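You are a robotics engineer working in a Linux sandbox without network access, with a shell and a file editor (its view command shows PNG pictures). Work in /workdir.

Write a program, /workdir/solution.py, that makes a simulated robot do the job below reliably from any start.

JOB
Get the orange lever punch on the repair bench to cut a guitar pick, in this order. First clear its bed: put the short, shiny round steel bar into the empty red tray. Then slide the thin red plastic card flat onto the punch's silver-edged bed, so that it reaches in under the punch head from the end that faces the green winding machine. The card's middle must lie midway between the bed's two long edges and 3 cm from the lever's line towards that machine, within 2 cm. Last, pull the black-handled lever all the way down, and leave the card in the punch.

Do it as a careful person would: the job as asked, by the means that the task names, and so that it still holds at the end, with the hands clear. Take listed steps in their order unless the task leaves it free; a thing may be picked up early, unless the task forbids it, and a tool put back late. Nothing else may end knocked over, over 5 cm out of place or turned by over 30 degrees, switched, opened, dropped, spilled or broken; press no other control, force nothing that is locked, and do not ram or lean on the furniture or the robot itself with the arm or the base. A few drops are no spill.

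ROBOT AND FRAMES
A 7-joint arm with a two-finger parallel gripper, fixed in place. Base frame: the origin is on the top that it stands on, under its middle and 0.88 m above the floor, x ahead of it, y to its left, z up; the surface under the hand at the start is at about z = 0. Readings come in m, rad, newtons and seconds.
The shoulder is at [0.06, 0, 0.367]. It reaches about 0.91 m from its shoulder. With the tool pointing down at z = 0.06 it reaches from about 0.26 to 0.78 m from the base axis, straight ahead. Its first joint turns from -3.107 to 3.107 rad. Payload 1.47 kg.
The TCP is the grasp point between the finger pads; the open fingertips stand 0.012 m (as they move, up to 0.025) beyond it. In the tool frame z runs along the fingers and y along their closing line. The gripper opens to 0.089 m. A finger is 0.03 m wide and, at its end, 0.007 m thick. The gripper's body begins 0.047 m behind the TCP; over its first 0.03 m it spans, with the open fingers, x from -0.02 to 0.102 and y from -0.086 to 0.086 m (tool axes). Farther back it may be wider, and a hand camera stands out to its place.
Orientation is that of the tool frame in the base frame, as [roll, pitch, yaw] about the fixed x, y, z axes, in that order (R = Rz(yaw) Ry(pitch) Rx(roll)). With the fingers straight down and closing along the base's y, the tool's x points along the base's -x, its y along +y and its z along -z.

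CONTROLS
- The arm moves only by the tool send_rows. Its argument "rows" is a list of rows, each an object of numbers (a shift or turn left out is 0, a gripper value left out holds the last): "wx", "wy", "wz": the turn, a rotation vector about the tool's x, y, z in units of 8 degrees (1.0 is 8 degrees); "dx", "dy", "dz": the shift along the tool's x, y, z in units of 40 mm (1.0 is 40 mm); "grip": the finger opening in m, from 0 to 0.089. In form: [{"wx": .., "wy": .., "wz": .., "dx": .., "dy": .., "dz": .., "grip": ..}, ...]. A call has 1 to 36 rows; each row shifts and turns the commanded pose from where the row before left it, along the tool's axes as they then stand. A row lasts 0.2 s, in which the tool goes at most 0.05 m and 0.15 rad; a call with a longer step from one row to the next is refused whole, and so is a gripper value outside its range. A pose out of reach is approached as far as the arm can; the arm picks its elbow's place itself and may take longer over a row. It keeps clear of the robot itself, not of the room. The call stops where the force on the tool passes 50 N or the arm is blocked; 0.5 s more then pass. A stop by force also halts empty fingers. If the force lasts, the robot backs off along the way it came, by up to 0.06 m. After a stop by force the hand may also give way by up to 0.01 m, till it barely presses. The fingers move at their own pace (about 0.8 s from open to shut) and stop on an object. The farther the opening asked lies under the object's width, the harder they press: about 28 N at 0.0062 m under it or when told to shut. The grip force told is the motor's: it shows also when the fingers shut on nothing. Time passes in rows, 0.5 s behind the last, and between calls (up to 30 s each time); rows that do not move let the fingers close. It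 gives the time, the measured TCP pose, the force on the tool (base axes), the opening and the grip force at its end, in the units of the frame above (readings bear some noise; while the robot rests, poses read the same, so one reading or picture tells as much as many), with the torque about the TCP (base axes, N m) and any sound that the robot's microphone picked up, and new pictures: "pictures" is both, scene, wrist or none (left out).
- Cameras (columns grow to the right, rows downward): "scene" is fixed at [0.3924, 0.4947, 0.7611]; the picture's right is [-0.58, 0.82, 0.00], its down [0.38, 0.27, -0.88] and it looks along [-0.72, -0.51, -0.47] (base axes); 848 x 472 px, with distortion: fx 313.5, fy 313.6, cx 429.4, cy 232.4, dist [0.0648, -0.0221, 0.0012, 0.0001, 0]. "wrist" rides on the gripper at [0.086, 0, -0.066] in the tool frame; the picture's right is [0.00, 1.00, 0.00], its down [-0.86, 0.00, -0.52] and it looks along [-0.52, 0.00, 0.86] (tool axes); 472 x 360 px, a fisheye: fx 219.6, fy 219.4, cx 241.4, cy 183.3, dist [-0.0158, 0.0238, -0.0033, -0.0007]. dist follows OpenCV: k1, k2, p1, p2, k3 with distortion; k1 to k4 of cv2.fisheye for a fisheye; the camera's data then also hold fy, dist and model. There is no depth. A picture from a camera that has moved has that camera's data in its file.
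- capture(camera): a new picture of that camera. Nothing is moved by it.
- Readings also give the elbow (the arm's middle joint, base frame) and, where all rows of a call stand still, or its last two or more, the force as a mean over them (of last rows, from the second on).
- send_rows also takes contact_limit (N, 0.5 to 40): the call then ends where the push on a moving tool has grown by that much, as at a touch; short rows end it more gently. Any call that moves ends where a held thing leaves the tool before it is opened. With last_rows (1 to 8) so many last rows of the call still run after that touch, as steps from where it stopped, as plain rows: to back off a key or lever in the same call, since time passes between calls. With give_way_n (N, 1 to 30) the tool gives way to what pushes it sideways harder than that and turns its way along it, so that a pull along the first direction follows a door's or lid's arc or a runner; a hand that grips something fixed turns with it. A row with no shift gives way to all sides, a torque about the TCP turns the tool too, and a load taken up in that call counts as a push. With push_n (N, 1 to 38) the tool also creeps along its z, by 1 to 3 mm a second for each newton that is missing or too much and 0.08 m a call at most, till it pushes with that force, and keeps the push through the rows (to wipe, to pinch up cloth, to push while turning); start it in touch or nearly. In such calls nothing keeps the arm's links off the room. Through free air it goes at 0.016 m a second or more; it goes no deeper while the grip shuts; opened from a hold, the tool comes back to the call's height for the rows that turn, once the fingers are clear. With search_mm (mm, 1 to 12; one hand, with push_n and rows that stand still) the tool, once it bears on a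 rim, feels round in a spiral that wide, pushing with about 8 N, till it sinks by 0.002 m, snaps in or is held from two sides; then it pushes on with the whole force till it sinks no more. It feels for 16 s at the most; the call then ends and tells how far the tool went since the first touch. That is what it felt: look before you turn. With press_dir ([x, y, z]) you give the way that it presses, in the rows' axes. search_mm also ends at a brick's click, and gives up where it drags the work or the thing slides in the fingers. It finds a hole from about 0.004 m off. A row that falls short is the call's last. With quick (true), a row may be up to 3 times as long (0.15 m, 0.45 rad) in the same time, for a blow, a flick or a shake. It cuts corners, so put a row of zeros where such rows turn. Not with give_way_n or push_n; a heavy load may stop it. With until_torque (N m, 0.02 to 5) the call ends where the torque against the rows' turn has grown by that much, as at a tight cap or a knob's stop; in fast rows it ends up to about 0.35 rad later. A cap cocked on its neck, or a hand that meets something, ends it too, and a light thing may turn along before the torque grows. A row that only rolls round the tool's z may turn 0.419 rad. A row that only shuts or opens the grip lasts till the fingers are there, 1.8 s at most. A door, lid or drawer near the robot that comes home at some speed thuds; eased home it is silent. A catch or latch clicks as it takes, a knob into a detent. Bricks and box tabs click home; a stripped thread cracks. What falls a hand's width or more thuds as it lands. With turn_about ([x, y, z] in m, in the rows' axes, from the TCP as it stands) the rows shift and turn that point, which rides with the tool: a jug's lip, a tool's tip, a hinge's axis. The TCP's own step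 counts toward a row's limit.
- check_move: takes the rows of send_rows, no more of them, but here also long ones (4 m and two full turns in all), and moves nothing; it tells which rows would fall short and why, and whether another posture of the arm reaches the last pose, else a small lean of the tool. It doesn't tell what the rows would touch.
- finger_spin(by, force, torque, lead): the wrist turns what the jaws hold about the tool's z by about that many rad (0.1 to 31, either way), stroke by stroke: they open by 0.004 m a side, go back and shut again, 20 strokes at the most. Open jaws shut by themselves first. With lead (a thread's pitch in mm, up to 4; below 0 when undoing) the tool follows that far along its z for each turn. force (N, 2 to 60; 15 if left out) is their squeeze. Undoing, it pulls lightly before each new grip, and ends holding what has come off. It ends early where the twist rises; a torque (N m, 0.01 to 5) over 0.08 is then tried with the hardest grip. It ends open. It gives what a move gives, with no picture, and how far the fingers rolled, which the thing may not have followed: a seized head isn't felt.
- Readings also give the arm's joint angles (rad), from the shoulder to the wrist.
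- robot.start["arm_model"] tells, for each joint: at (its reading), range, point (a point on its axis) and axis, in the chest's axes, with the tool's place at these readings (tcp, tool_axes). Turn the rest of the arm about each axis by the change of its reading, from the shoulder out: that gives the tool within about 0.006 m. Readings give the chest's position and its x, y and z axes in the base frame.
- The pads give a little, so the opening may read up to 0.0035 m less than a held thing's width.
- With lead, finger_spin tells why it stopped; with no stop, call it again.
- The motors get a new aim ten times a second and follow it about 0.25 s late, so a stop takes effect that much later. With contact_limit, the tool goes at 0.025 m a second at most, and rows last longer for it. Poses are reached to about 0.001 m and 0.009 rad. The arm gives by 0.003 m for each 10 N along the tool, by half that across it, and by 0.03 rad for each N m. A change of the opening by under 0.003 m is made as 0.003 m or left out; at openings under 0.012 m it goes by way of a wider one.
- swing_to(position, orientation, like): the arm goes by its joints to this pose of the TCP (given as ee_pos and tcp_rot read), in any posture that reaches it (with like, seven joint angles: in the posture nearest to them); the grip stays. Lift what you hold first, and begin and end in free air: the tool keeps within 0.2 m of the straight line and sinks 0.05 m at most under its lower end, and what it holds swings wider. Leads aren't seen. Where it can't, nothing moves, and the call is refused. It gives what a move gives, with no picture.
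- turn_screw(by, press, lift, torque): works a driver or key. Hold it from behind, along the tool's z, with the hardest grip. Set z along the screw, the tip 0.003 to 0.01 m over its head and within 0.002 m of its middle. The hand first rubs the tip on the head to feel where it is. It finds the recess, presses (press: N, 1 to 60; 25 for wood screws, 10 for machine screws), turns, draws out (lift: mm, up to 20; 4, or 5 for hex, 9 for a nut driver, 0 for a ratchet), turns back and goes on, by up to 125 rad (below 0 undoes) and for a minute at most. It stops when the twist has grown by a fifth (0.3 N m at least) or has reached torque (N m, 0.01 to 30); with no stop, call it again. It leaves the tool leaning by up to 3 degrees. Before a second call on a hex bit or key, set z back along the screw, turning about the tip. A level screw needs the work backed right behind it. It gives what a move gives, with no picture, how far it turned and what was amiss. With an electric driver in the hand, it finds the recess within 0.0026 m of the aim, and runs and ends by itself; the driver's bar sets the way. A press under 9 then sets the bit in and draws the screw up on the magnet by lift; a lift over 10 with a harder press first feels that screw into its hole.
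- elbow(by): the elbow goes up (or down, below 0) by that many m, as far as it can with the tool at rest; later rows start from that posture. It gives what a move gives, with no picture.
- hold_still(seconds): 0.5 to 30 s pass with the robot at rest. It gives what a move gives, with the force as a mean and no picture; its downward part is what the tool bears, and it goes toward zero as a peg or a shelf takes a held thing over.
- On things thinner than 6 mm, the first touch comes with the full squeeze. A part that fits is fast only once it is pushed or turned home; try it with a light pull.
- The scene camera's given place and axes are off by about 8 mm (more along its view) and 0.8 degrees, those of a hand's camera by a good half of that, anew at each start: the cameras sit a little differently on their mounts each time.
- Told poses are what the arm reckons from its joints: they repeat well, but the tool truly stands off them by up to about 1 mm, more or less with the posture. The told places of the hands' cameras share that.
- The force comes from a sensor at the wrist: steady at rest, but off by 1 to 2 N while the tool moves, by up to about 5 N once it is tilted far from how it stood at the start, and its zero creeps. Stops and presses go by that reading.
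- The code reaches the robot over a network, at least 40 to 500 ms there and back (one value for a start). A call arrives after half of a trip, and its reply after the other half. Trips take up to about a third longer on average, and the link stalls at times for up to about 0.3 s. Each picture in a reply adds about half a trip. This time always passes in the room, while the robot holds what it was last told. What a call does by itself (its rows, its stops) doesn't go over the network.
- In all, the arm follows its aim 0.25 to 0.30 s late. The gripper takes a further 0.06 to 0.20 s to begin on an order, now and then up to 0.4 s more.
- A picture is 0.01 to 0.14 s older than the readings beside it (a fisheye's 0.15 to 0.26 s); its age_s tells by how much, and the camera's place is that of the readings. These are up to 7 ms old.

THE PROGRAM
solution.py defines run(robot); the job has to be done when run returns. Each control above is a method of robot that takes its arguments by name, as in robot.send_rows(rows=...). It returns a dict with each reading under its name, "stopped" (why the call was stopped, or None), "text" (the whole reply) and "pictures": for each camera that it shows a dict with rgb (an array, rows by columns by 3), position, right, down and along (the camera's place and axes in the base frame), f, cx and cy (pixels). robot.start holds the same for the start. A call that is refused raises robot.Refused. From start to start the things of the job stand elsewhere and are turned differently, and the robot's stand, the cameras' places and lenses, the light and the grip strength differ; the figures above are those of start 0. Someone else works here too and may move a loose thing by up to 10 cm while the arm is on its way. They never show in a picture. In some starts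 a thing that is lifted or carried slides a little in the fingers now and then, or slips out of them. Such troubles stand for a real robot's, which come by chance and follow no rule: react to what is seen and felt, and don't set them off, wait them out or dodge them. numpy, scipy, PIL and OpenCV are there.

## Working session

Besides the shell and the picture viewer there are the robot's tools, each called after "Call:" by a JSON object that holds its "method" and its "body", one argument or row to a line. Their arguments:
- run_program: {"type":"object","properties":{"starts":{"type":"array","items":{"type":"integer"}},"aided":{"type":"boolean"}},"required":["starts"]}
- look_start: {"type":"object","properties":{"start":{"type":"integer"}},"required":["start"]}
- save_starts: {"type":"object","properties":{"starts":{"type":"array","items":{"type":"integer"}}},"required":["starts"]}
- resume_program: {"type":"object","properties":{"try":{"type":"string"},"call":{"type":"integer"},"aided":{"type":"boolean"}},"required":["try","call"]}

Start 0 reads:
clock: 0.0
ee_pos: [-0.0311, -0.4313, 0.441]
tcp_rot: [3.141, 0.0, 3.141]
ft_force: [0.0, 0.0, 0.0]
ft_torque: [0.0, 0.0, 0.0]
finger_gap: 0.0888
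grasp_force: 0.1
joint angles: [-1.813, -0.129, 0.031, 1.855, 0.003, 1.415, 1.358]
elbow: [0.058, -0.014, 0.6638]
chest position: [-0.0001, 0.0, 0.3671]
chest axes: [[1.0, -0.0002, 0.0], [0.0002, 1.0, 0.0], [0.0, 0.0, 1.0]]
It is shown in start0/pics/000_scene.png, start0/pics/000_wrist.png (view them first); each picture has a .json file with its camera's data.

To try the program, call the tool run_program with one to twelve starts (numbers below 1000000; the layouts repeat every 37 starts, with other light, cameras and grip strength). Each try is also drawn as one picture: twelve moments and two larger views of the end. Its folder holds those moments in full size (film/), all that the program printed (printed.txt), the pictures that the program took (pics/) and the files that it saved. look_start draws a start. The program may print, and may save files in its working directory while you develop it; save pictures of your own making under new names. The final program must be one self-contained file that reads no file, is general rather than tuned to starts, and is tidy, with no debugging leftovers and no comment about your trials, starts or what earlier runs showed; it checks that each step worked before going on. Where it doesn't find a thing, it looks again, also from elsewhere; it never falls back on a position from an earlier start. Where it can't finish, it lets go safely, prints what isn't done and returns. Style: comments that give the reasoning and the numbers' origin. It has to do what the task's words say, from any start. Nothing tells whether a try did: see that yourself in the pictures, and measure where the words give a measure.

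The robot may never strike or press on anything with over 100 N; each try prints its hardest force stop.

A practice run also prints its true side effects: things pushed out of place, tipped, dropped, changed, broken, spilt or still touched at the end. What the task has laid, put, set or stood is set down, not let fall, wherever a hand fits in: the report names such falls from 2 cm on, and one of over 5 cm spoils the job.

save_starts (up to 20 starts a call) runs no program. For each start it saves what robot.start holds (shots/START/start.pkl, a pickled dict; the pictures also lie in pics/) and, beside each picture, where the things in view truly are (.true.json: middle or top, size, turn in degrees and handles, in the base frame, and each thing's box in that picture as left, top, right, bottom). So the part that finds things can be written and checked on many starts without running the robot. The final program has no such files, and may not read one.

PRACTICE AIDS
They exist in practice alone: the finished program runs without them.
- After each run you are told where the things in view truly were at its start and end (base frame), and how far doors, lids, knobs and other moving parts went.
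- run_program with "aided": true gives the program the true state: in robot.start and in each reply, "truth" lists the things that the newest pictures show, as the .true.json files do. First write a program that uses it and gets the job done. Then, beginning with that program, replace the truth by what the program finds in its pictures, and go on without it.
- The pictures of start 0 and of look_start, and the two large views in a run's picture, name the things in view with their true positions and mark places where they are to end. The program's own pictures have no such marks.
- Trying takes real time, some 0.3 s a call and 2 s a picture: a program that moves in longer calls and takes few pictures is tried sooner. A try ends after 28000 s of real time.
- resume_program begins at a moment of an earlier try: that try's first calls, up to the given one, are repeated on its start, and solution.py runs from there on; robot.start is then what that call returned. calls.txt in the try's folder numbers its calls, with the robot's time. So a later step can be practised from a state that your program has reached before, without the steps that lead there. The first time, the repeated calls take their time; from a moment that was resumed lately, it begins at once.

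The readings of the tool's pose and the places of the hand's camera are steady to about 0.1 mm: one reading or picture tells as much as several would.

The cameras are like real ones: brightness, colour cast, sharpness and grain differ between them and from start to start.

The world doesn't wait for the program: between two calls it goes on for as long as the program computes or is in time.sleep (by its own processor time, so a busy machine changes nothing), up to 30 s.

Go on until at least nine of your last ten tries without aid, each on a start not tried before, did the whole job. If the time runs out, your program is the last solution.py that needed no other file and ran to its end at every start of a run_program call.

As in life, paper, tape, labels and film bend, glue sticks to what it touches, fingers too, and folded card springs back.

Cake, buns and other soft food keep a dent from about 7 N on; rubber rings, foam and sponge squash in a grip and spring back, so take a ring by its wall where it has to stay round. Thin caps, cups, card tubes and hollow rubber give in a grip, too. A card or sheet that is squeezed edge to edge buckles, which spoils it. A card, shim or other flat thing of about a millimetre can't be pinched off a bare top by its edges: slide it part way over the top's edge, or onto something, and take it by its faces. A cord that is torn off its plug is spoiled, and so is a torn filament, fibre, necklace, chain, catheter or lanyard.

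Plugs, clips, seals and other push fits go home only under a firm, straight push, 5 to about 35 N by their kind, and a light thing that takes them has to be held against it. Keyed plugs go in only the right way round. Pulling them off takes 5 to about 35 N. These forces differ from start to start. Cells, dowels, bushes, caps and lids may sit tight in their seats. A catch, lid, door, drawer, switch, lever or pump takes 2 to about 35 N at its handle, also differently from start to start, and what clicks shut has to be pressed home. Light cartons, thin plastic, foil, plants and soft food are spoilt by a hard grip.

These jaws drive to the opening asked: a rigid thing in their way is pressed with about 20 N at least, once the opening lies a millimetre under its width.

```bash
cd /workdir; ls -laR . | head -50; cat start0/pics/*.json; nproc; python3 -c "import cv2, scipy, numpy; print(cv2.__version__, scipy.__version__, numpy.__version__)"; pip list 2>/dev/null
```

```text
.:
total 16
drwxr-xr-x  4 agent agent 4096 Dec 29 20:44 .
drwxr-xr-x 22 root  root  4096 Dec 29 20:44 ..
drwxr-xr-x  2 agent agent 4096 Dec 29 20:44 pics
drwxr-xr-x  3 agent agent 4096 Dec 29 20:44 start0

./pics:
total 8
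drwxr-xr-x 2 agent agent 4096 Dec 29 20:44 .
drwxr-xr-x 4 agent agent 4096 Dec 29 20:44 ..

./start0:
total 12
drwxr-xr-x 3 agent agent 4096 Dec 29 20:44 .
drwxr-xr-x 4 agent agent 4096 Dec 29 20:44 ..
drwxr-xr-x 2 agent agent 4096 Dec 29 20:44 pics

./start0/pics:
total 848
drwxr-xr-x 2 agent agent   4096 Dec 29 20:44 .
drwxr-xr-x 3 agent agent   4096 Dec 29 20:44 ..
-rw-r--r-- 1 agent agent    273 Jan  1  1970 000_scene.json
-rw-r--r-- 1 agent agent 629579 Jan  1  1970 000_scene.png
-rw-r--r-- 1 agent agent    272 Jan  1  1970 000_wrist.json
-rw-r--r-- 1 agent agent 217592 Jan  1  1970 000_wrist.png
{"position": [0.3924, 0.4947, 0.7611], "right": [-0.5784, 0.8158, 0.0], "down": [0.3809, 0.27, -0.8843], "along": [-0.7214, -0.5114, -0.4669], "f": 313.5, "cx": 429.4, "cy": 232.4, "fy": 313.6, "dist": [0.0648, -0.0221, 0.0012, 0.0001, 0], "model": "radial", "age_s": 0.08}{"position": [-0.1164, -0.4304, 0.5078], "right": [-0.001, 1.0, 0.0015], "down": [0.857, 0.0001, 0.5154], "along": [0.5154, 0.0018, -0.857], "f": 219.6, "cx": 241.4, "cy": 183.3, "fy": 219.4, "dist": [-0.0158, 0.0238, -0.0033, -0.0007], "model": "fisheye", "age_s": 0.226}2
4.12.0 1.16.1 2.3.5
```

View /workdir/start0/pics/000_scene.png

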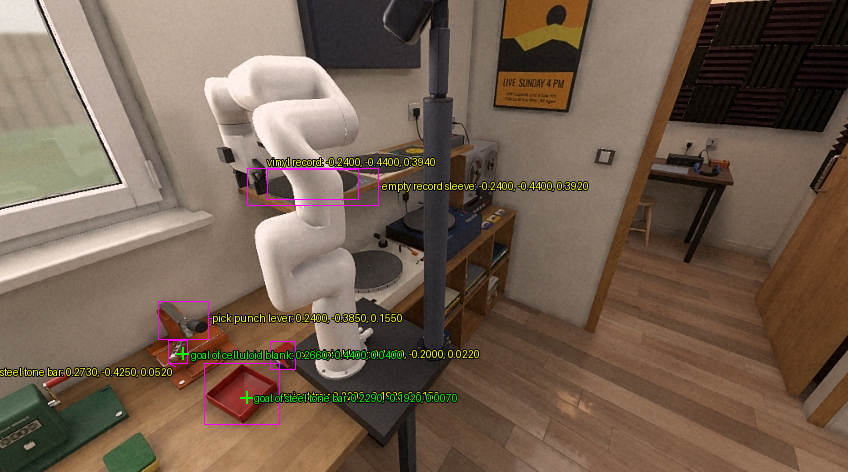

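View /workdir/start0/pics/000_wrist.png

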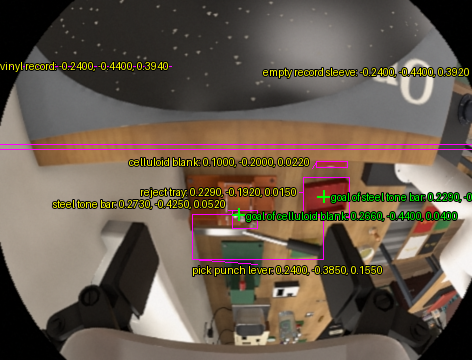

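Call:
{"method": "save_starts", "body": {
  "starts": [0,1,2,3,4,5,6,7,8,9,10,11,12,13,14,15,16,17,18,19]
}}

```text
shots/0: start.pkl, pics/000_scene.true.json, pics/000_wrist.true.json
shots/1: start.pkl, pics/000_scene.true.json, pics/000_wrist.true.json
shots/2: start.pkl, pics/000_scene.true.json, pics/000_wrist.true.json
shots/3: start.pkl, pics/000_scene.true.json, pics/000_wrist.true.json
shots/4: start.pkl, pics/000_scene.true.json, pics/000_wrist.true.json
shots/5: start.pkl, pics/000_scene.true.json, pics/000_wrist.true.json
shots/6: start.pkl, pics/000_scene.true.json, pics/000_wrist.true.json
shots/7: start.pkl, pics/000_scene.true.json, pics/000_wrist.true.json
shots/8: start.pkl, pics/000_scene.true.json, pics/000_wrist.true.json
shots/9: start.pkl, pics/000_scene.true.json, pics/000_wrist.true.json
shots/10: start.pkl, pics/000_scene.true.json, pics/000_wrist.true.json
shots/11: start.pkl, pics/000_scene.true.json, pics/000_wrist.true.json
shots/12: start.pkl, pics/000_scene.true.json, pics/000_wrist.true.json
shots/13: start.pkl, pics/000_scene.true.json, pics/000_wrist.true.json
shots/14: start.pkl, pics/000_scene.true.json, pics/000_wrist.true.json
shots/15: start.pkl, pics/000_scene.true.json, pics/000_wrist.true.json
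shots/16: start.pkl, pics/000_scene.true.json, pics/000_wrist.true.json
shots/17: start.pkl, pics/000_scene.true.json, pics/000_wrist.true.json
shots/18: start.pkl, pics/000_scene.true.json, pics/000_wrist.true.json
shots/19: start.pkl, pics/000_scene.true.json, pics/000_wrist.true.json
```

Call:
{"method": "look_start", "body": {
  "start": 1
}}

```text
clock: 0.0
ee_pos: [0.2535, -0.4212, 0.5101]
tcp_rot: [-3.14, 0.0, -3.141]
ft_force: [0.0, 0.0, 0.0]
ft_torque: [0.0, 0.0, 0.0]
finger_gap: 0.0888
grasp_force: 0.1
joint angles: [-1.145, -0.01, 0.003, 1.527, 0.0, 1.625, 2.002]
elbow: [0.0809, -0.0449, 0.661]
chest position: [-0.0, 0.0001, 0.367]
chest axes: [[1.0, 0.0, 0.0], [0.0, 1.0, 0.0], [0.0, 0.0, 1.0]]
pictures: runs/002_start1/pics/000_scene.png, runs/002_start1/pics/000_wrist.png
```

View /workdir/runs/002_start1/pics/000_scene.png

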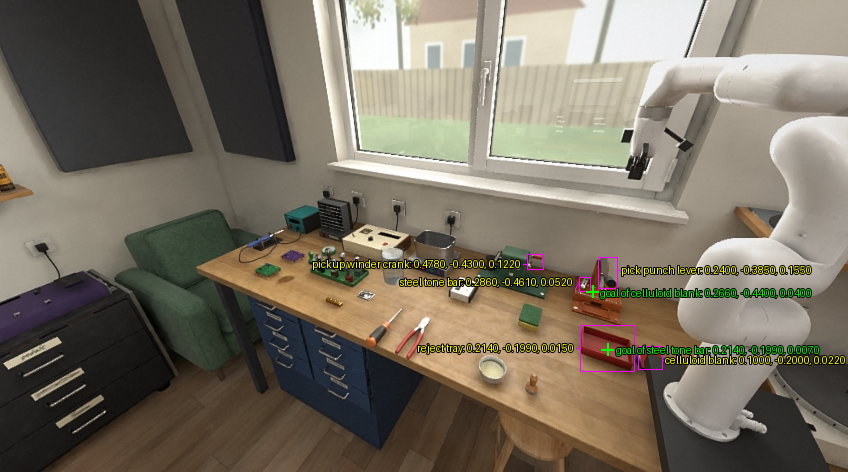

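View /workdir/runs/002_start1/pics/000_wrist.png

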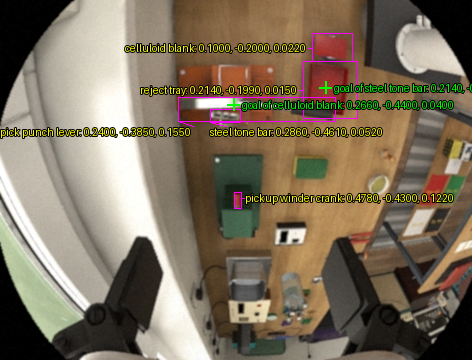

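```bash
cd /workdir; ls -R shots/0 runs; cat shots/0/pics/000_scene.true.json; echo; cat shots/0/pics/000_wrist.true.json; echo; python3 -c "
import pickle
s=pickle.load(open('shots/0/start.pkl','rb'))
for k,v in s.items():
    if k=='pictures':
        for c,p in v.items(): print(c,{a:(b if a!='rgb' else b.shape) for a,b in p.items()})
    else: print(k,repr(v))
"
```

```text
runs:
002_start1

runs/002_start1:
pics

runs/002_start1/pics:
000_scene.json
000_scene.png
000_wrist.json
000_wrist.png

shots/0:
pics
start.pkl

shots/0/pics:
000_scene.json
000_scene.png
000_scene.true.json
000_wrist.json
000_wrist.png
000_wrist.true.json
{"time_s": 0.0, "things": [{"name": "steel tone bar", "centre": [0.273, -0.425, 0.052], "size": [0.07, 0.022, 0.02], "yaw": 53.0, "tilt": 3, "foot_top_z": [0.04, 0.064], "box": [168, 340, 187, 363]}, {"name": "reject tray", "centre": [0.229, -0.192, 0.015], "size": [0.13, 0.1, 0.03], "yaw": -81.0, "tilt": 0, "foot_top_z": [0.0, 0.03], "box": [204, 363, 279, 424]}, {"name": "celluloid blank", "centre": [0.1, -0.2, 0.022], "size": [0.086, 0.055, 0.001], "yaw": -90.0, "tilt": 0, "foot_top_z": [0.021, 0.022], "box": [270, 341, 295, 369]}, {"name": "pick punch bed", "top": [0.266, -0.44, 0.04], "size": [0.092, 0.061], "yaw": 180.0}, {"name": "pick punch lever", "centre": [0.24, -0.385, 0.155], "handles": [[0.24, -0.295, 0.19]], "moves": "turns", "axis": [-1.0, 0.0, 0.0], "pivot": [0.24, -0.53, 0.13], "now": -0.0, "shut_open": [0.0, 27.0], "box": [158, 301, 208, 339]}, {"name": "vinyl record", "centre": [-0.24, -0.44, 0.394], "size": [0.3, 0.3, 0.002], "yaw": -90.0, "tilt": 0, "foot_top_z": [0.393, 0.395], "box": [267, 169, 358, 199]}, {"name": "empty record sleeve", "centre": [-0.24, -0.44, 0.392], "size": [0.31, 0.31, 0.003], "yaw": -90.0, "tilt":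 0, "foot_top_z": [0.39, 0.393], "box": [247, 168, 378, 205]}]}
{"time_s": 0.0, "things": [{"name": "steel tone bar", "centre": [0.273, -0.425, 0.052], "size": [0.07, 0.022, 0.02], "yaw": 53.0, "tilt": 3, "foot_top_z": [0.04, 0.064], "box": [232, 210, 257, 228]}, {"name": "reject tray", "centre": [0.229, -0.192, 0.015], "size": [0.13, 0.1, 0.03], "yaw": -81.0, "tilt": 0, "foot_top_z": [0.0, 0.03], "box": [303, 177, 349, 217]}, {"name": "celluloid blank", "centre": [0.1, -0.2, 0.022], "size": [0.086, 0.055, 0.001], "yaw": -90.0, "tilt": 0, "foot_top_z": [0.021, 0.022], "box": [316, 161, 347, 167]}, {"name": "pick punch bed", "top": [0.266, -0.44, 0.04], "size": [0.092, 0.061], "yaw": 180.0}, {"name": "pick punch lever", "centre": [0.24, -0.385, 0.155], "handles": [[0.24, -0.295, 0.19]], "moves": "turns", "axis": [-1.0, 0.0, 0.0], "pivot": [0.24, -0.53, 0.13], "now": -0.0, "shut_open": [0.0, 27.0], "box": [192, 214, 323, 259]}, {"name": "vinyl record", "centre": [-0.24, -0.44, 0.394], "size": [0.3, 0.3, 0.002], "yaw": -90.0, "tilt": 0, "foot_top_z": [0.393, 0.395], "box": [-8, -14, 491, 144]}, {"name": "empty record sleeve", "centre": [-0.24, -0.44, 0.392], "size": [0.31, 0.31, 0.003], "yaw": -90.0, "tilt": 0, "foot_top_z": [0.39, 0.393], "box": [-9, -1, 492, 149]}]}
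stopped None
text 'clock: 0.0\nee_pos: [-0.0311, -0.4313, 0.441]\ntcp_rot: [3.141, 0.0, 3.141]\nft_force: [0.0, 0.0, 0.0]\nft_torque: [0.0, 0.0, 0.0]\nfinger_gap: 0.0888\ngrasp_force: 0.1\njoint angles: [-1.813, -0.129, 0.031, 1.855, 0.003, 1.415, 1.358]\nelbow: [0.058, -0.014, 0.6638]\nchest position: [-0.0001, 0.0, 0.3671]\nchest axes: [[1.0, -0.0002, 0.0], [0.0002, 1.0, 0.0], [0.0, 0.0, 1.0]]'
clock 0.0
ee_pos [-0.0311, -0.4313, 0.441]
tcp_rot [3.141, 0.0, 3.141]
ft_force [0.0, 0.0, 0.0]
ft_torque [0.0, 0.0, 0.0]
finger_gap 0.0888
grasp_force 0.1
joint angles [-1.813, -0.129, 0.031, 1.855, 0.003, 1.415, 1.358]
elbow [0.058, -0.014, 0.6638]
chest position [-0.0001, 0.0, 0.3671]
chest axes [[1.0, -0.0002, 0.0], [0.0002, 1.0, 0.0], [0.0, 0.0, 1.0]]
scene {'position': array([0.3924, 0.4947, 0.7611]), 'right': array([-0.5784,  0.8158,  0.    ]), 'down': array([ 0.3809,  0.27  , -0.8843]), 'along': array([-0.7214, -0.5114, -0.4669]), 'f': 313.5, 'cx': 429.4, 'cy': 232.4, 'fy': 313.6, 'dist': array([ 0.0648, -0.0221,  0.0012,  0.0001,  0.    ]), 'model': 'radial', 'age_s': 0.08, 'rgb': (472, 848, 3)}
wrist {'position': array([-0.1164, -0.4304,  0.5078]), 'right': array([-0.001 ,  1.    ,  0.0015]), 'down': array([8.570e-01, 1.000e-04, 5.154e-01]), 'along': array([ 0.5154,  0.0018, -0.857 ]), 'f': 219.6, 'cx': 241.4, 'cy': 183.3, 'fy': 219.4, 'dist': array([-0.0158,  0.0238, -0.0033, -0.0007]), 'model': 'fisheye', 'age_s': 0.226, 'rgb': (360, 472, 3)}
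arm_model {'at': [-1.81287, -0.12915, 0.03176, 1.85546, 0.00401, 1.41546, 1.35856], 'range': [[-3.05433, 3.05433], [-2.02458, 2.05949], [-3.05433, 3.05433], [-0.05236, 3.15905], [-3.05433, 3.05433], [-1.65806, 3.10669], [-3.05433, 3.05433]], 'point': [[0.06, 0.0, 0.0], [0.06, 0.0, 0.0], [0.0691, 0.0367, 0.2906], [0.0582, -0.0143, 0.2974], [-0.015, -0.3569, 0.3209], [-0.015, -0.3569, 0.3209], [-0.0309, -0.4312, 0.2239]], 'axis': [[0.0, 0.0, 1.0], [0.9708, -0.2398, 0.0], [0.0309, 0.1251, 0.9917], [0.9779, -0.2091, -0.0041], [-0.2072, -0.966, -0.1548], [0.9778, -0.2097, -0.0001], [-0.0001, 0.0001, -1.0]], 'slides': [False, False, False, False, False, False, False], 'tcp': [-0.0309, -0.4312, 0.0741], 'tool_axes': [[-1.0, -0.001, 0.0001], [-0.001, 1.0, 0.0001], [-0.0001, 0.0001, -1.0]]}
```

Call:
{"method": "save_starts", "body": {
  "starts": [20,21,22,23,24,25,26,27,28,29,30,31,32,33,34,35,36]
}}

```text
shots/20: start.pkl, pics/000_scene.true.json, pics/000_wrist.true.json
shots/21: start.pkl, pics/000_scene.true.json, pics/000_wrist.true.json
shots/22: start.pkl, pics/000_scene.true.json, pics/000_wrist.true.json
shots/23: start.pkl, pics/000_scene.true.json, pics/000_wrist.true.json
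shots/24: start.pkl, pics/000_scene.true.json, pics/000_wrist.true.json
shots/25: start.pkl, pics/000_scene.true.json, pics/000_wrist.true.json
shots/26: start.pkl, pics/000_scene.true.json, pics/000_wrist.true.json
shots/27: start.pkl, pics/000_scene.true.json, pics/000_wrist.true.json
shots/28: start.pkl, pics/000_scene.true.json, pics/000_wrist.true.json
shots/29: start.pkl, pics/000_scene.true.json, pics/000_wrist.true.json
shots/30: start.pkl, pics/000_scene.true.json, pics/000_wrist.true.json
shots/31: start.pkl, pics/000_scene.true.json, pics/000_wrist.true.json
shots/32: start.pkl, pics/000_scene.true.json, pics/000_wrist.true.json
shots/33: start.pkl, pics/000_scene.true.json, pics/000_wrist.true.json
shots/34: start.pkl, pics/000_scene.true.json, pics/000_wrist.true.json
shots/35: start.pkl, pics/000_scene.true.json, pics/000_wrist.true.json
shots/36: start.pkl, pics/000_scene.true.json, pics/000_wrist.true.json
```

```bash
cd /workdir; cat > tab.py <<'E'
import pickle, json, numpy as np
for i in range(37):
    s=pickle.load(open(f'shots/{i}/start.pkl','rb'))
    T={}
    for c in ('scene','wrist'):
        for t in json.load(open(f'shots/{i}/pics/000_{c}.true.json'))['things']: T[t['name']]=t
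    def g(n):
        t=T.get(n)
        if not t: return '--'
        return f"{t.get('centre',t.get('top'))} y{t.get('yaw')} {t.get('size','')}"
    l=T.get('pick punch lever',{})
    print(i,'ee',s['ee_pos'],s['tcp_rot'],'cam',s['pictures']['scene']['position'], 'chest', s['chest position'])
    print('    bar',g('steel tone bar'),'tray',g('reject tray'),'\n    card',g('celluloid blank'),'bed',g('pick punch bed'),l.get('pivot'),l.get('handles'),l.get('shut_open'), [k for k in T if k not in ('steel tone bar','reject tray','celluloid blank','pick punch bed','pick punch lever')])
E
python3 tab.py
```

```text
0 ee [-0.0311, -0.4313, 0.441] [3.141, 0.0, 3.141] cam [0.3924 0.4947 0.7611] chest [-0.0001, 0.0, 0.3671]
    bar [0.273, -0.425, 0.052] y53.0 [0.07, 0.022, 0.02] tray [0.229, -0.192, 0.015] y-81.0 [0.13, 0.1, 0.03] 
    card [0.1, -0.2, 0.022] y-90.0 [0.086, 0.055, 0.001] bed [0.266, -0.44, 0.04] y180.0 [0.092, 0.061] [0.24, -0.53, 0.13] [[0.24, -0.295, 0.19]] [0.0, 27.0] ['vinyl record', 'empty record sleeve']
1 ee [0.2535, -0.4212, 0.5101] [-3.14, 0.0, -3.141] cam [0.4043 0.6417 0.7533] chest [-0.0, 0.0001, 0.367]
    bar [0.286, -0.461, 0.052] y80.0 [0.07, 0.022, 0.02] tray [0.214, -0.199, 0.015] y-180.0 [0.13, 0.1, 0.03] 
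    card [0.1, -0.2, 0.022] y-90.0 [0.086, 0.055, 0.001] bed [0.266, -0.44, 0.04] y-180.0 [0.092, 0.061] [0.24, -0.53, 0.13] [[0.24, -0.295, 0.19]] [0.0, 27.0] ['pickup winder crank']
2 ee [0.1944, -0.389, 0.4963] [3.142, 0.0, -3.141] cam [0.401  0.4903 0.762 ] chest [-0.0001, 0.0002, 0.367]
    bar [0.228, -0.435, 0.052] y86.0 [0.07, 0.022, 0.02] tray [0.263, -0.254, 0.015] y-7.0 [0.13, 0.1, 0.03] 
    card [0.05, -0.2, 0.022] y-90.0 [0.086, 0.055, 0.001] bed [0.216, -0.44, 0.04] y-180.0 [0.092, 0.061] [0.19, -0.53, 0.13] [[0.19, -0.295, 0.19]] [0.0, 27.0] ['pickup winder crank']
3 ee [0.3016, 0.108, 0.5282] [3.14, 0.0, -3.14] cam [0.3946 0.6422 0.6015] chest [0.0001, 0.0001, 0.3669]
    bar [0.513, -0.125, 0.052] y-5.0 [0.07, 0.022, 0.02] tray [0.339, 0.11, 0.015] y-19.0 [0.13, 0.1, 0.03] 
    card [0.212, -0.071, 0.022] y-45.0 [0.086, 0.055, 0.001] bed [0.499, -0.123, 0.04] y-135.0 [0.092, 0.061] [0.545, -0.205, 0.13] [[0.378, -0.039, 0.19]] [0.0, 27.0] []
4 ee [0.3493, -0.2344, 0.4928] [3.141, 0.0, -3.142] cam [ 0.2178 -0.4941  0.7576] chest [-0.0001, -0.0, 0.367]
    bar [0.273, -0.436, 0.05] y-14.0 [0.07, 0.022, 0.02] tray [0.424, -0.078, 0.015] y82.0 [0.13, 0.1, 0.03] 
    card [0.1, -0.2, 0.022] y-90.0 [0.086, 0.055, 0.001] bed [0.266, -0.44, 0.04] y180.0 [0.092, 0.061] [0.24, -0.53, 0.13] [[0.24, -0.295, 0.19]] [0.0, 27.0] ['pickup winder crank']
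5 ee [0.3329, -0.3212, 0.4677] [-3.142, 0.0, 3.14] cam [ 0.0544 -0.4963  0.7573] chest [0.0001, 0.0001, 0.3671]
    bar [0.172, -0.446, 0.05] y-14.0 [0.07, 0.022, 0.02] tray [0.197, -0.158, 0.015] y164.0 [0.13, 0.1, 0.03] 
    card [0.0, -0.2, 0.022] y-90.0 [0.086, 0.055, 0.001] bed [0.166, -0.44, 0.04] y180.0 [0.092, 0.061] [0.14, -0.53, 0.13] [[0.14, -0.295, 0.19]] [0.0, 27.0] ['pickup winder crank', 'pickup bobbin']
6 ee [0.3455, -0.1638, 0.4438] [3.141, 0.0, 3.141] cam [ 0.2237 -0.4964  0.7569] chest [-0.0, 0.0, 0.3669]
    bar [0.228, -0.458, 0.052] y120.0 [0.07, 0.022, 0.02] tray [0.255, -0.216, 0.015] y84.0 [0.13, 0.1, 0.03] 
    card [0.05, -0.2, 0.022] y-90.0 [0.086, 0.055, 0.001] bed [0.216, -0.44, 0.04] y-180.0 [0.092, 0.061] [0.19, -0.53, 0.13] [[0.19, -0.295, 0.19]] [0.0, 27.0] ['pickup winder crank', 'sponge']
7 ee [0.4017, -0.1507, 0.4683] [-3.138, 0.002, 3.138] cam [ 0.2184 -0.4945  0.7493] chest [-0.0, -0.0003, 0.3671]
    bar [0.298, -0.439, 0.053] y-93.0 [0.07, 0.022, 0.02] tray [0.274, -0.157, 0.015] y-9.0 [0.13, 0.1, 0.03] 
    card [0.1, -0.2, 0.022] y-90.0 [0.086, 0.055, 0.001] bed [0.266, -0.44, 0.04] y180.0 [0.092, 0.061] [0.24, -0.53, 0.13] [[0.24, -0.295, 0.19]] [0.0, 27.0] []
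8 ee [0.2176, -0.3861, 0.5285] [-3.142, 0.0, 3.142] cam [0.4036 0.4922 0.7521] chest [0.0, -0.0001, 0.3671]
    bar [0.285, -0.44, 0.053] y-90.0 [0.07, 0.022, 0.02] tray [0.252, -0.258, 0.015] y87.0 [0.13, 0.1, 0.03] 
    card [0.1, -0.2, 0.022] y-90.0 [0.086, 0.055, 0.001] bed [0.266, -0.44, 0.04] y-180.0 [0.092, 0.061] [0.24, -0.53, 0.13] [[0.24, -0.295, 0.19]] [0.0, 27.0] []
9 ee [0.3562, -0.1182, 0.5181] [-3.142, 0.0, 3.141] cam [0.4037 0.4911 0.602 ] chest [-0.0001, 0.0002, 0.3669]
    bar [0.276, -0.455, 0.052] y65.0 [0.07, 0.022, 0.02] tray [0.437, -0.07, 0.015] y178.0 [0.13, 0.1, 0.03] 
    card [0.1, -0.2, 0.022] y-90.0 [0.086, 0.055, 0.001] bed [0.266, -0.44, 0.04] y180.0 [0.092, 0.061] [0.24, -0.53, 0.13] [[0.24, -0.295, 0.19]] [0.0, 27.0] []
10 ee [0.1068, -0.5104, 0.4513] [3.142, -0.002, -3.142] cam [0.403  0.6423 0.7516] chest [0.0001, 0.0, 0.3669]
    bar [0.285, -0.44, 0.053] y-90.0 [0.07, 0.022, 0.02] tray [0.299, -0.252, 0.015] y100.0 [0.13, 0.1, 0.03] 
    card [0.1, -0.2, 0.022] y-90.0 [0.086, 0.055, 0.001] bed [0.266, -0.44, 0.04] y-180.0 [0.092, 0.061] [0.24, -0.53, 0.13] [[0.24, -0.295, 0.19]] [0.0, 27.0] ['vinyl record', 'empty record sleeve']
11 ee [0.3179, -0.0398, 0.4999] [-3.141, 0.0, -3.141] cam [0.0515 0.6411 0.6006] chest [-0.0001, -0.0, 0.3671]
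    bar [0.428, 0.274, 0.052] y-126.0 [0.07, 0.022, 0.02] tray [0.278, 0.256, 0.015] y95.0 [0.13, 0.1, 0.03] 
    card [0.2, 0.1, 0.022] y0.0 [0.086, 0.055, 0.001] bed [0.44, 0.266, 0.04] y-90.0 [0.092, 0.061] [0.53, 0.24, 0.13] [[0.295, 0.24, 0.19]] [0.0, 27.0] ['vinyl record', 'empty record sleeve']
12 ee [-0.0101, -0.4157, 0.5333] [3.141, -0.002, -3.141] cam [ 0.3928 -0.4986  0.7505] chest [0.0, 0.0001, 0.3669]
    bar [0.185, -0.44, 0.053] y-90.0 [0.07, 0.022, 0.02] tray [0.295, -0.095, 0.015] y-177.0 [0.13, 0.1, 0.03] 
    card [0.0, -0.2, 0.022] y-90.0 [0.086, 0.055, 0.001] bed [0.166, -0.44, 0.04] y180.0 [0.092, 0.061] [0.14, -0.53, 0.13] [[0.14, -0.295, 0.19]] [0.0, 27.0] ['vinyl record', 'empty record sleeve']
13 ee [-0.045, -0.4607, 0.5292] [3.141, 0.0, -3.142] cam [0.3925 0.4955 0.7603] chest [0.0001, -0.0002, 0.367]
    bar [0.279, -0.433, 0.052] y50.0 [0.07, 0.022, 0.02] tray [0.267, -0.192, 0.015] y-158.0 [0.13, 0.1, 0.03] 
    card [0.1, -0.2, 0.022] y-90.0 [0.086, 0.055, 0.001] bed [0.266, -0.44, 0.04] y180.0 [0.092, 0.061] [0.24, -0.53, 0.13] [[0.24, -0.295, 0.19]] [0.0, 27.0] ['vinyl record', 'empty record sleeve']
14 ee [0.0055, -0.4445, 0.497] [3.14, -0.002, -3.141] cam [ 0.2168 -0.4976  0.7483] chest [0.0001, 0.0001, 0.3669]
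    bar [0.285, -0.44, 0.053] y-90.0 [0.07, 0.022, 0.02] tray [0.26, -0.24, 0.015] y37.0 [0.13, 0.1, 0.03] 
    card [0.1, -0.2, 0.022] y-90.0 [0.086, 0.055, 0.001] bed [0.266, -0.44, 0.04] y180.0 [0.092, 0.061] [0.24, -0.53, 0.13] [[0.24, -0.295, 0.19]] [0.0, 27.0] ['vinyl record', 'empty record sleeve']
15 ee [0.2744, -0.2977, 0.4564] [-3.141, 0.0, -3.14] cam [0.3955 0.4925 0.5922] chest [0.0, -0.0001, 0.367]
    bar [0.513, -0.109, 0.053] y-45.0 [0.07, 0.022, 0.02] tray [0.333, 0.06, 0.015] y-72.0 [0.13, 0.1, 0.03] 
    card [0.212, -0.071, 0.022] y-45.0 [0.086, 0.055, 0.001] bed [0.499, -0.123, 0.04] y-135.0 [0.092, 0.061] [0.545, -0.205, 0.13] [[0.378, -0.039, 0.19]] [0.0, 27.0] ['vinyl record', 'empty record sleeve']
16 ee [0.0341, -0.461, 0.4443] [3.14, 0.0, 3.14] cam [0.4015 0.4915 0.7521] chest [-0.0, -0.0002, 0.3671]
    bar [0.285, -0.44, 0.053] y-90.0 [0.07, 0.022, 0.02] tray [0.316, -0.191, 0.015] y-170.0 [0.13, 0.1, 0.03] 
    card [0.1, -0.2, 0.022] y-90.0 [0.086, 0.055, 0.001] bed [0.266, -0.44, 0.04] y180.0 [0.092, 0.061] [0.24, -0.53, 0.13] [[0.24, -0.295, 0.19]] [0.0, 27.0] ['vinyl record', 'empty record sleeve']
17 ee [0.1557, -0.4057, 0.4876] [-3.14, 0.003, 3.142] cam [ 0.3961 -0.4964  0.7491] chest [-0.0001, 0.0001, 0.3671]
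    bar [0.235, -0.44, 0.053] y-90.0 [0.07, 0.022, 0.02] tray [0.242, -0.184, 0.015] y-92.0 [0.13, 0.1, 0.03] 
    card [0.05, -0.2, 0.022] y-90.0 [0.086, 0.055, 0.001] bed [0.216, -0.44, 0.04] y180.0 [0.092, 0.061] [0.19, -0.53, 0.13] [[0.19, -0.295, 0.19]] [0.0, 27.0] []
18 ee [0.3283, -0.3258, 0.4812] [3.141, 0.0, -3.141] cam [0.3929 0.494  0.5932] chest [-0.0001, -0.0001, 0.3671]
    bar [0.285, -0.44, 0.053] y-90.0 [0.07, 0.022, 0.02] tray [0.206, -0.227, 0.015] y-90.0 [0.13, 0.1, 0.03] 
    card [0.1, -0.2, 0.022] y-90.0 [0.086, 0.055, 0.001] bed [0.266, -0.44, 0.04] y180.0 [0.092, 0.061] [0.24, -0.53, 0.13] [[0.24, -0.295, 0.19]] [0.0, 27.0] ['pickup winder crank']
19 ee [0.0442, -0.3557, 0.5154] [3.142, 0.0, 3.142] cam [0.3935 0.4946 0.7599] chest [-0.0001, -0.0001, 0.367]
    bar [0.279, -0.458, 0.052] y123.0 [0.07, 0.022, 0.02] tray [0.302, -0.247, 0.015] y50.0 [0.13, 0.1, 0.03] 
    card [0.1, -0.2, 0.022] y-90.0 [0.086, 0.055, 0.001] bed [0.266, -0.44, 0.04] y180.0 [0.092, 0.061] [0.24, -0.53, 0.13] [[0.24, -0.295, 0.19]] [0.0, 27.0] ['vinyl record', 'empty record sleeve']
20 ee [0.3181, -0.0393, 0.4882] [3.141, 0.0, -3.14] cam [0.2278 0.6444 0.6017] chest [-0.0001, -0.0001, 0.367]
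    bar [0.522, -0.124, 0.052] y108.0 [0.07, 0.022, 0.02] tray [0.296, 0.076, 0.015] y-144.0 [0.13, 0.1, 0.03] 
    card [0.212, -0.071, 0.022] y-45.0 [0.086, 0.055, 0.001] bed [0.499, -0.123, 0.04] y-135.0 [0.092, 0.061] [0.545, -0.205, 0.13] [[0.378, -0.039, 0.19]] [0.0, 27.0] []
21 ee [0.26, -0.3026, 0.4794] [-3.142, 0.0, 3.141] cam [ 0.3923 -0.5003  0.7589] chest [-0.0001, -0.0, 0.3672]
    bar [0.223, -0.46, 0.052] y126.0 [0.07, 0.022, 0.02] tray [0.204, -0.167, 0.015] y-93.0 [0.13, 0.1, 0.03] 
    card [0.05, -0.2, 0.022] y-90.0 [0.086, 0.055, 0.001] bed [0.216, -0.44, 0.04] y-180.0 [0.092, 0.061] [0.19, -0.53, 0.13] [[0.19, -0.295, 0.19]] [0.0, 27.0] ['pickup winder crank']
22 ee [0.35, -0.2942, 0.47] [-3.141, 0.0, -3.142] cam [0.4023 0.4925 0.751 ] chest [0.0, 0.0, 0.367]
    bar [0.526, -0.125, 0.052] y31.0 [0.07, 0.022, 0.02] tray [0.298, 0.168, 0.015] y-44.0 [0.13, 0.1, 0.03] 
    card [0.212, -0.071, 0.022] y-45.0 [0.086, 0.055, 0.001] bed [0.499, -0.123, 0.04] y-135.0 [0.092, 0.061] [0.545, -0.205, 0.13] [[0.378, -0.039, 0.19]] [0.0, 27.0] ['vinyl record', 'empty record sleeve']
23 ee [0.3121, -0.0735, 0.5154] [-3.142, -0.002, 3.141] cam [0.214  0.6429 0.5932] chest [0.0, -0.0, 0.367]
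    bar [0.287, -0.427, 0.052] y98.0 [0.07, 0.022, 0.02] tray [0.223, -0.199, 0.015] y17.0 [0.13, 0.1, 0.03] 
    card [0.1, -0.2, 0.022] y-90.0 [0.086, 0.055, 0.001] bed [0.266, -0.44, 0.04] y180.0 [0.092, 0.061] [0.24, -0.53, 0.13] [[0.24, -0.295, 0.19]] [0.0, 27.0] []
24 ee [-0.0507, -0.3695, 0.4336] [-3.141, 0.0, 3.14] cam [ 0.2187 -0.4999  0.7477] chest [0.0001, 0.0002, 0.367]
    bar [0.285, -0.44, 0.053] y-90.0 [0.07, 0.022, 0.02] tray [0.256, -0.263, 0.015] y160.0 [0.13, 0.1, 0.03] 
    card [0.1, -0.2, 0.022] y-90.0 [0.086, 0.055, 0.001] bed [0.266, -0.44, 0.04] y180.0 [0.092, 0.061] [0.24, -0.53, 0.13] [[0.24, -0.295, 0.19]] [0.0, 27.0] ['vinyl record', 'empty record sleeve']
25 ee [0.2147, -0.4621, 0.4557] [-3.141, 0.0, -3.141] cam [0.4001 0.491  0.6007] chest [0.0, 0.0001, 0.367]
    bar [0.29, -0.461, 0.053] y65.0 [0.07, 0.022, 0.02] tray [0.453, -0.094, 0.015] y-7.0 [0.13, 0.1, 0.03] 
    card [0.1, -0.2, 0.022] y-90.0 [0.086, 0.055, 0.001] bed [0.266, -0.44, 0.04] y-180.0 [0.092, 0.061] [0.24, -0.53, 0.13] [[0.24, -0.295, 0.19]] [0.0, 27.0] ['pickup winder crank']
26 ee [0.4153, -0.1199, 0.4936] [-3.14, 0.0, 3.14] cam [ 0.2238 -0.495   0.7496] chest [0.0, 0.0, 0.367]
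    bar [0.285, -0.44, 0.053] y-90.0 [0.07, 0.022, 0.02] tray [0.27, -0.22, 0.015] y131.0 [0.13, 0.1, 0.03] 
    card [0.1, -0.2, 0.022] y-90.0 [0.086, 0.055, 0.001] bed [0.266, -0.44, 0.04] y180.0 [0.092, 0.061] [0.24, -0.53, 0.13] [[0.24, -0.295, 0.19]] [0.0, 27.0] []
27 ee [0.2696, -0.3155, 0.4687] [3.14, 0.0, -3.134] cam [ 0.2234 -0.497   0.7486] chest [-0.0001, -0.0002, 0.3669]
    bar [0.285, -0.44, 0.053] y-90.0 [0.07, 0.022, 0.02] tray [0.246, -0.222, 0.015] y172.0 [0.13, 0.1, 0.03] 
    card [0.1, -0.2, 0.022] y-90.0 [0.086, 0.055, 0.001] bed [0.266, -0.44, 0.04] y-180.0 [0.092, 0.061] [0.24, -0.53, 0.13] [[0.24, -0.295, 0.19]] [0.0, 27.0] ['pickup winder crank']
28 ee [0.1809, -0.4187, 0.5058] [-3.14, 0.0, 3.141] cam [0.4008 0.4913 0.7522] chest [0.0001, -0.0, 0.3671]
    bar [0.285, -0.44, 0.053] y-90.0 [0.07, 0.022, 0.02] tray [0.233, -0.251, 0.015] y-119.0 [0.13, 0.1, 0.03] 
    card [0.1, -0.2, 0.022] y-90.0 [0.086, 0.055, 0.001] bed [0.266, -0.44, 0.04] y-180.0 [0.092, 0.061] [0.24, -0.53, 0.13] [[0.24, -0.295, 0.19]] [0.0, 27.0] ['vinyl record', 'empty record sleeve']
29 ee [0.4264, -0.1862, 0.506] [3.141, 0.0, 3.14] cam [ 0.0531 -0.4944  0.7578] chest [0.0001, -0.0001, 0.3669]
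    bar [0.176, -0.433, 0.052] y66.0 [0.07, 0.022, 0.02] tray [0.258, -0.072, 0.015] y-29.0 [0.13, 0.1, 0.03] 
    card [0.0, -0.2, 0.022] y-90.0 [0.086, 0.055, 0.001] bed [0.166, -0.44, 0.04] y-180.0 [0.092, 0.061] [0.14, -0.53, 0.13] [[0.14, -0.295, 0.19]] [0.0, 27.0] []
30 ee [0.2651, -0.3469, 0.5291] [-3.141, 0.0, 3.141] cam [0.4057 0.6425 0.5933] chest [0.0001, 0.0001, 0.3671]
    bar [0.524, -0.129, 0.053] y62.0 [0.07, 0.022, 0.02] tray [0.32, 0.141, 0.015] y45.0 [0.13, 0.1, 0.03] 
    card [0.212, -0.071, 0.022] y-45.0 [0.086, 0.055, 0.001] bed [0.499, -0.123, 0.04] y-135.0 [0.092, 0.061] [0.544, -0.205, 0.13] [[0.378, -0.039, 0.19]] [0.0, 27.0] ['vinyl record', 'empty record sleeve']
31 ee [0.377, -0.1061, 0.5354] [3.141, 0.0, 3.14] cam [0.3937 0.4922 0.5951] chest [0.0001, -0.0, 0.367]
    bar [0.285, -0.44, 0.053] y-90.0 [0.07, 0.022, 0.02] tray [0.238, -0.249, 0.015] y146.0 [0.13, 0.1, 0.03] 
    card [0.1, -0.2, 0.022] y-90.0 [0.086, 0.055, 0.001] bed [0.266, -0.44, 0.04] y180.0 [0.092, 0.061] [0.24, -0.53, 0.13] [[0.24, -0.295, 0.19]] [0.0, 27.0] []
32 ee [0.2905, -0.3514, 0.5254] [3.142, 0.0, 3.141] cam [0.3991 0.6403 0.7543] chest [0.0, 0.0001, 0.3669]
    bar [0.285, -0.44, 0.053] y-90.0 [0.07, 0.022, 0.02] tray [0.482, -0.08, 0.015] y95.0 [0.13, 0.1, 0.03] 
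    card [0.1, -0.2, 0.022] y-90.0 [0.086, 0.055, 0.001] bed [0.266, -0.44, 0.04] y-180.0 [0.092, 0.061] [0.24, -0.53, 0.13] [[0.24, -0.295, 0.19]] [0.0, 27.0] []
33 ee [0.3621, -0.2172, 0.4537] [3.141, 0.0, -3.141] cam [0.0579 0.4957 0.6008] chest [0.0, 0.0001, 0.3671]
    bar [0.527, -0.122, 0.052] y-7.0 [0.07, 0.022, 0.02] tray [0.272, 0.127, 0.015] y-48.0 [0.13, 0.1, 0.03] 
    card [0.212, -0.071, 0.022] y-45.0 [0.086, 0.055, 0.001] bed [0.499, -0.123, 0.04] y-135.0 [0.092, 0.061] [0.544, -0.205, 0.13] [[0.378, -0.039, 0.19]] [0.0, 27.0] ['vinyl record', 'empty record sleeve']
34 ee [0.2607, -0.2864, 0.4892] [-3.141, 0.0, 3.141] cam [0.0472 0.4911 0.5934] chest [-0.0001, -0.0002, 0.3669]
    bar [0.513, -0.11, 0.053] y-45.0 [0.07, 0.022, 0.02] tray [0.329, 0.004, 0.015] y77.0 [0.13, 0.1, 0.03] 
    card [0.212, -0.071, 0.022] y-45.0 [0.086, 0.055, 0.001] bed [0.499, -0.123, 0.04] y-135.0 [0.092, 0.061] [0.544, -0.205, 0.13] [[0.378, -0.039, 0.19]] [0.0, 27.0] ['vinyl record', 'empty record sleeve']
35 ee [0.2787, -0.3658, 0.5025] [3.142, 0.0, 3.142] cam [ 0.0522 -0.4953  0.7569] chest [-0.0001, -0.0001, 0.3671]
    bar [0.187, -0.432, 0.052] y-177.0 [0.07, 0.022, 0.02] tray [0.141, -0.238, 0.015] y-108.0 [0.13, 0.1, 0.03] 
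    card [0.0, -0.2, 0.022] y-90.0 [0.086, 0.055, 0.001] bed [0.166, -0.44, 0.04] y-180.0 [0.092, 0.061] [0.14, -0.53, 0.13] [[0.14, -0.295, 0.19]] [0.0, 27.0] ['pickup winder crank']
36 ee [0.2497, -0.2801, 0.5127] [-3.14, 0.0, 3.142] cam [ 0.2228 -0.4955  0.757 ] chest [0.0, -0.0, 0.3671]
    bar [0.284, -0.425, 0.052] y-118.0 [0.07, 0.022, 0.02] tray [0.297, -0.253, 0.015] y-11.0 [0.13, 0.1, 0.03] 
    card [0.1, -0.2, 0.022] y-90.0 [0.086, 0.055, 0.001] bed [0.266, -0.44, 0.04] y180.0 [0.092, 0.061] [0.24, -0.53, 0.13] [[0.24, -0.295, 0.19]] [0.0, 27.0] []
```

```bash
cd /workdir; mkdir -p v; cat > crop.py <<'E'
import pickle, json, numpy as np, cv2, sys
tiles=[]
for i in [0,1,3,4,5,11,12,17,21,35,34,29]:
    s=pickle.load(open(f'shots/{i}/start.pkl','rb'))
    T={t['name']:t for t in json.load(open(f'shots/{i}/pics/000_scene.true.json'))['things']}
    im=s['pictures']['scene']['rgb'][:,:,::-1]
    if 'pick punch lever' not in T: continue
    b=T['pick punch lever']['box']
    cx,cy=(b[0]+b[2])//2,(b[1]+b[3])//2+20
    c=cv2.getRectSubPix(np.ascontiguousarray(im),(160,130),(cx,cy))
    c=cv2.resize(c,None,fx=3,fy=3,interpolation=cv2.INTER_CUBIC)
    cv2.putText(c,str(i),(5,25),0,1,(0,255,255),2)
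    tiles.append(c)
while len(tiles)%4: tiles.append(tiles[0]*0)
cv2.imwrite('v/a.png',np.vstack([np.hstack(tiles[k:k+4]) for k in range(0,len(tiles),4)]))
E
python3 crop.py
```

```text
(no output)
```

View /workdir/v/a.png

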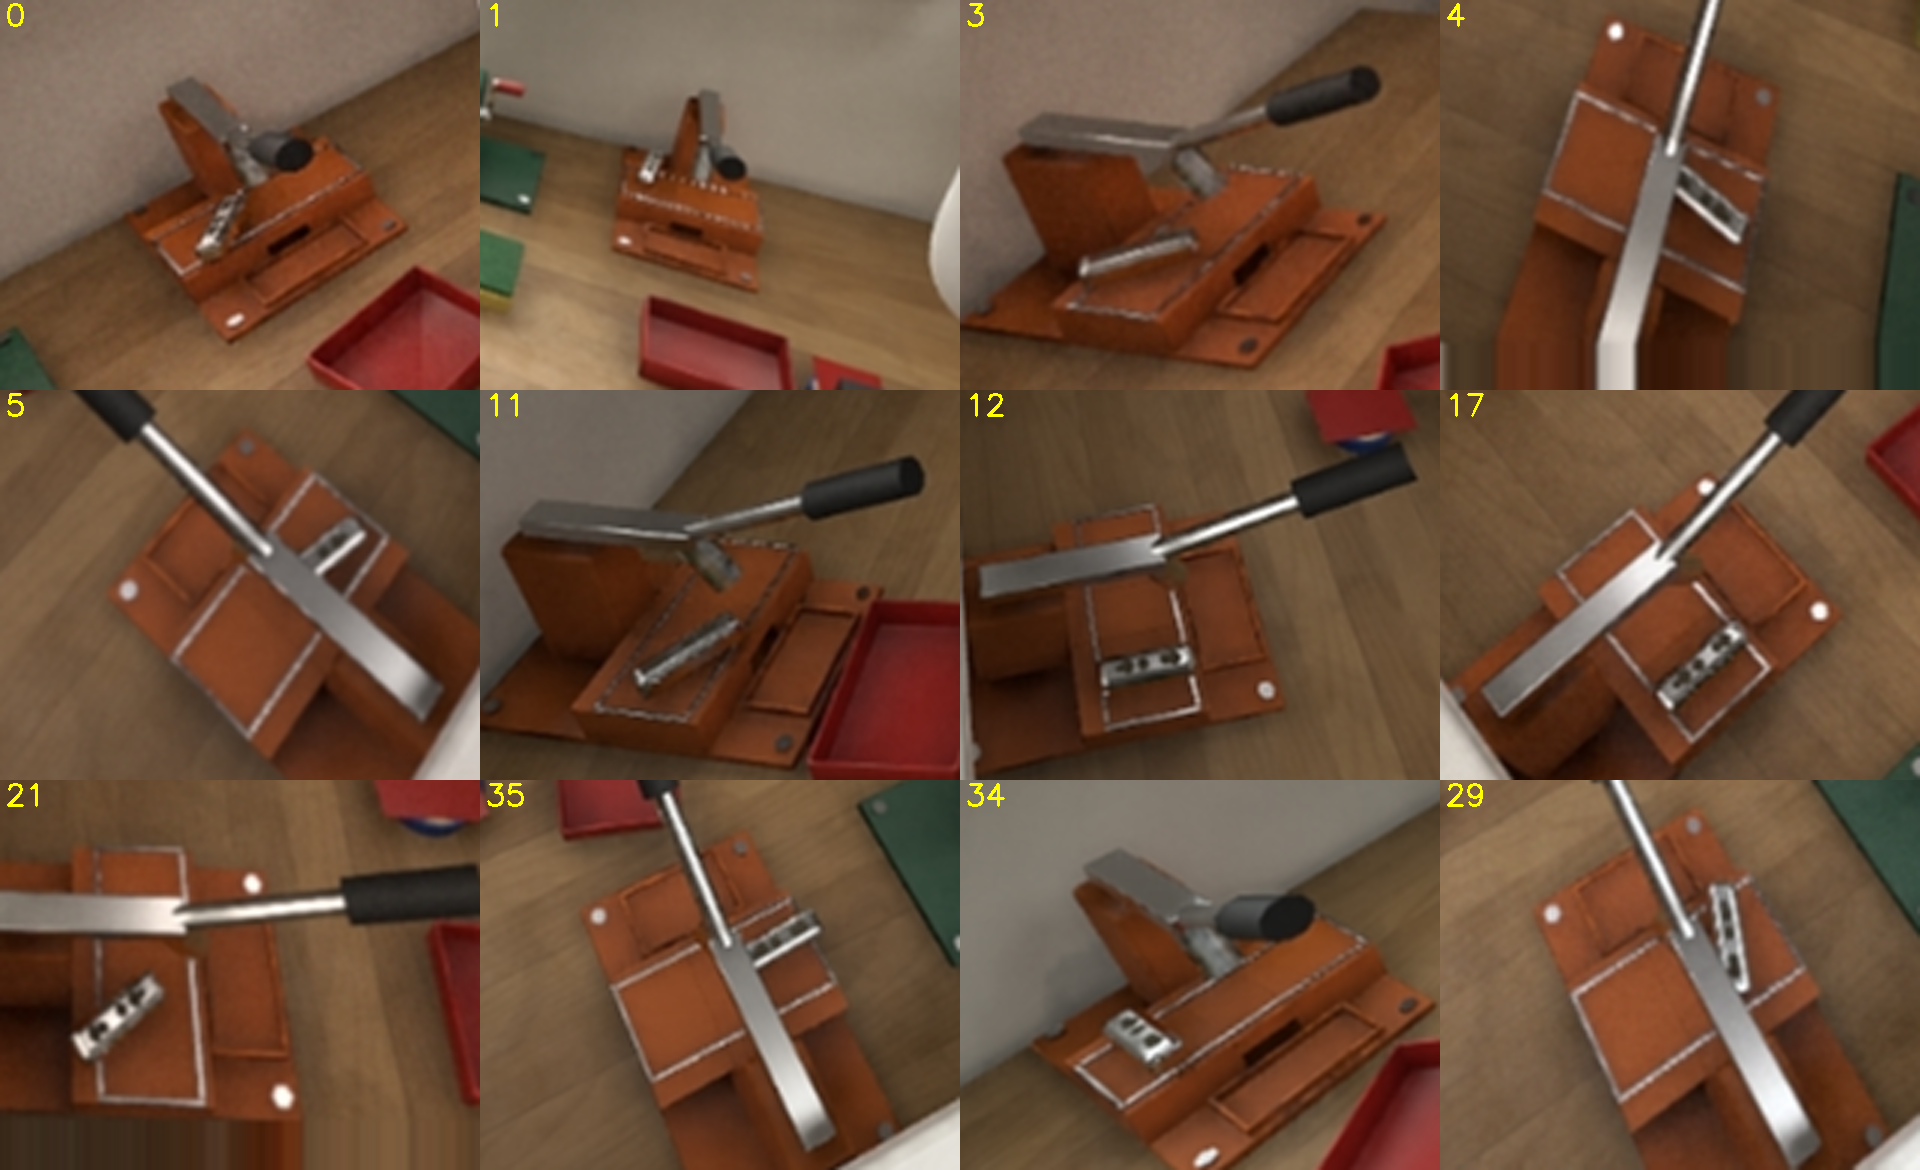

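```bash
cd /workdir; cat > crop.py <<'E'
import pickle, json, numpy as np, cv2, sys
tiles=[]
for i in [0,1,3,4,5,11,12,17,21,35,34,29]:
    s=pickle.load(open(f'shots/{i}/start.pkl','rb'))
    T={t['name']:t for t in json.load(open(f'shots/{i}/pics/000_scene.true.json'))['things']}
    im=s['pictures']['scene']['rgb'][:,:,::-1]
    if 'celluloid blank' not in T: continue
    b=T['celluloid blank']['box']
    cx,cy=(b[0]+b[2])//2,(b[1]+b[3])//2
    c=cv2.getRectSubPix(np.ascontiguousarray(im),(120,100),(cx,cy))
    c=cv2.resize(c,None,fx=4,fy=4,interpolation=cv2.INTER_CUBIC)
    cv2.putText(c,str(i),(5,25),0,1,(0,255,255),2)
    tiles.append(c)
while len(tiles)%4: tiles.append(tiles[0]*0)
cv2.imwrite('v/a.png',np.vstack([np.hstack(tiles[k:k+4]) for k in range(0,len(tiles),4)]))
tiles=[]
for i in [4,5,11,3]:
    s=pickle.load(open(f'shots/{i}/start.pkl','rb'))
    tiles.append(s['pictures']['scene']['rgb'][:,:,::-1])
cv2.imwrite('v/b.png',np.vstack([np.hstack(tiles[k:k+2]) for k in range(0,len(tiles),2)]))
E
python3 crop.py
```

```text
(no output)
```

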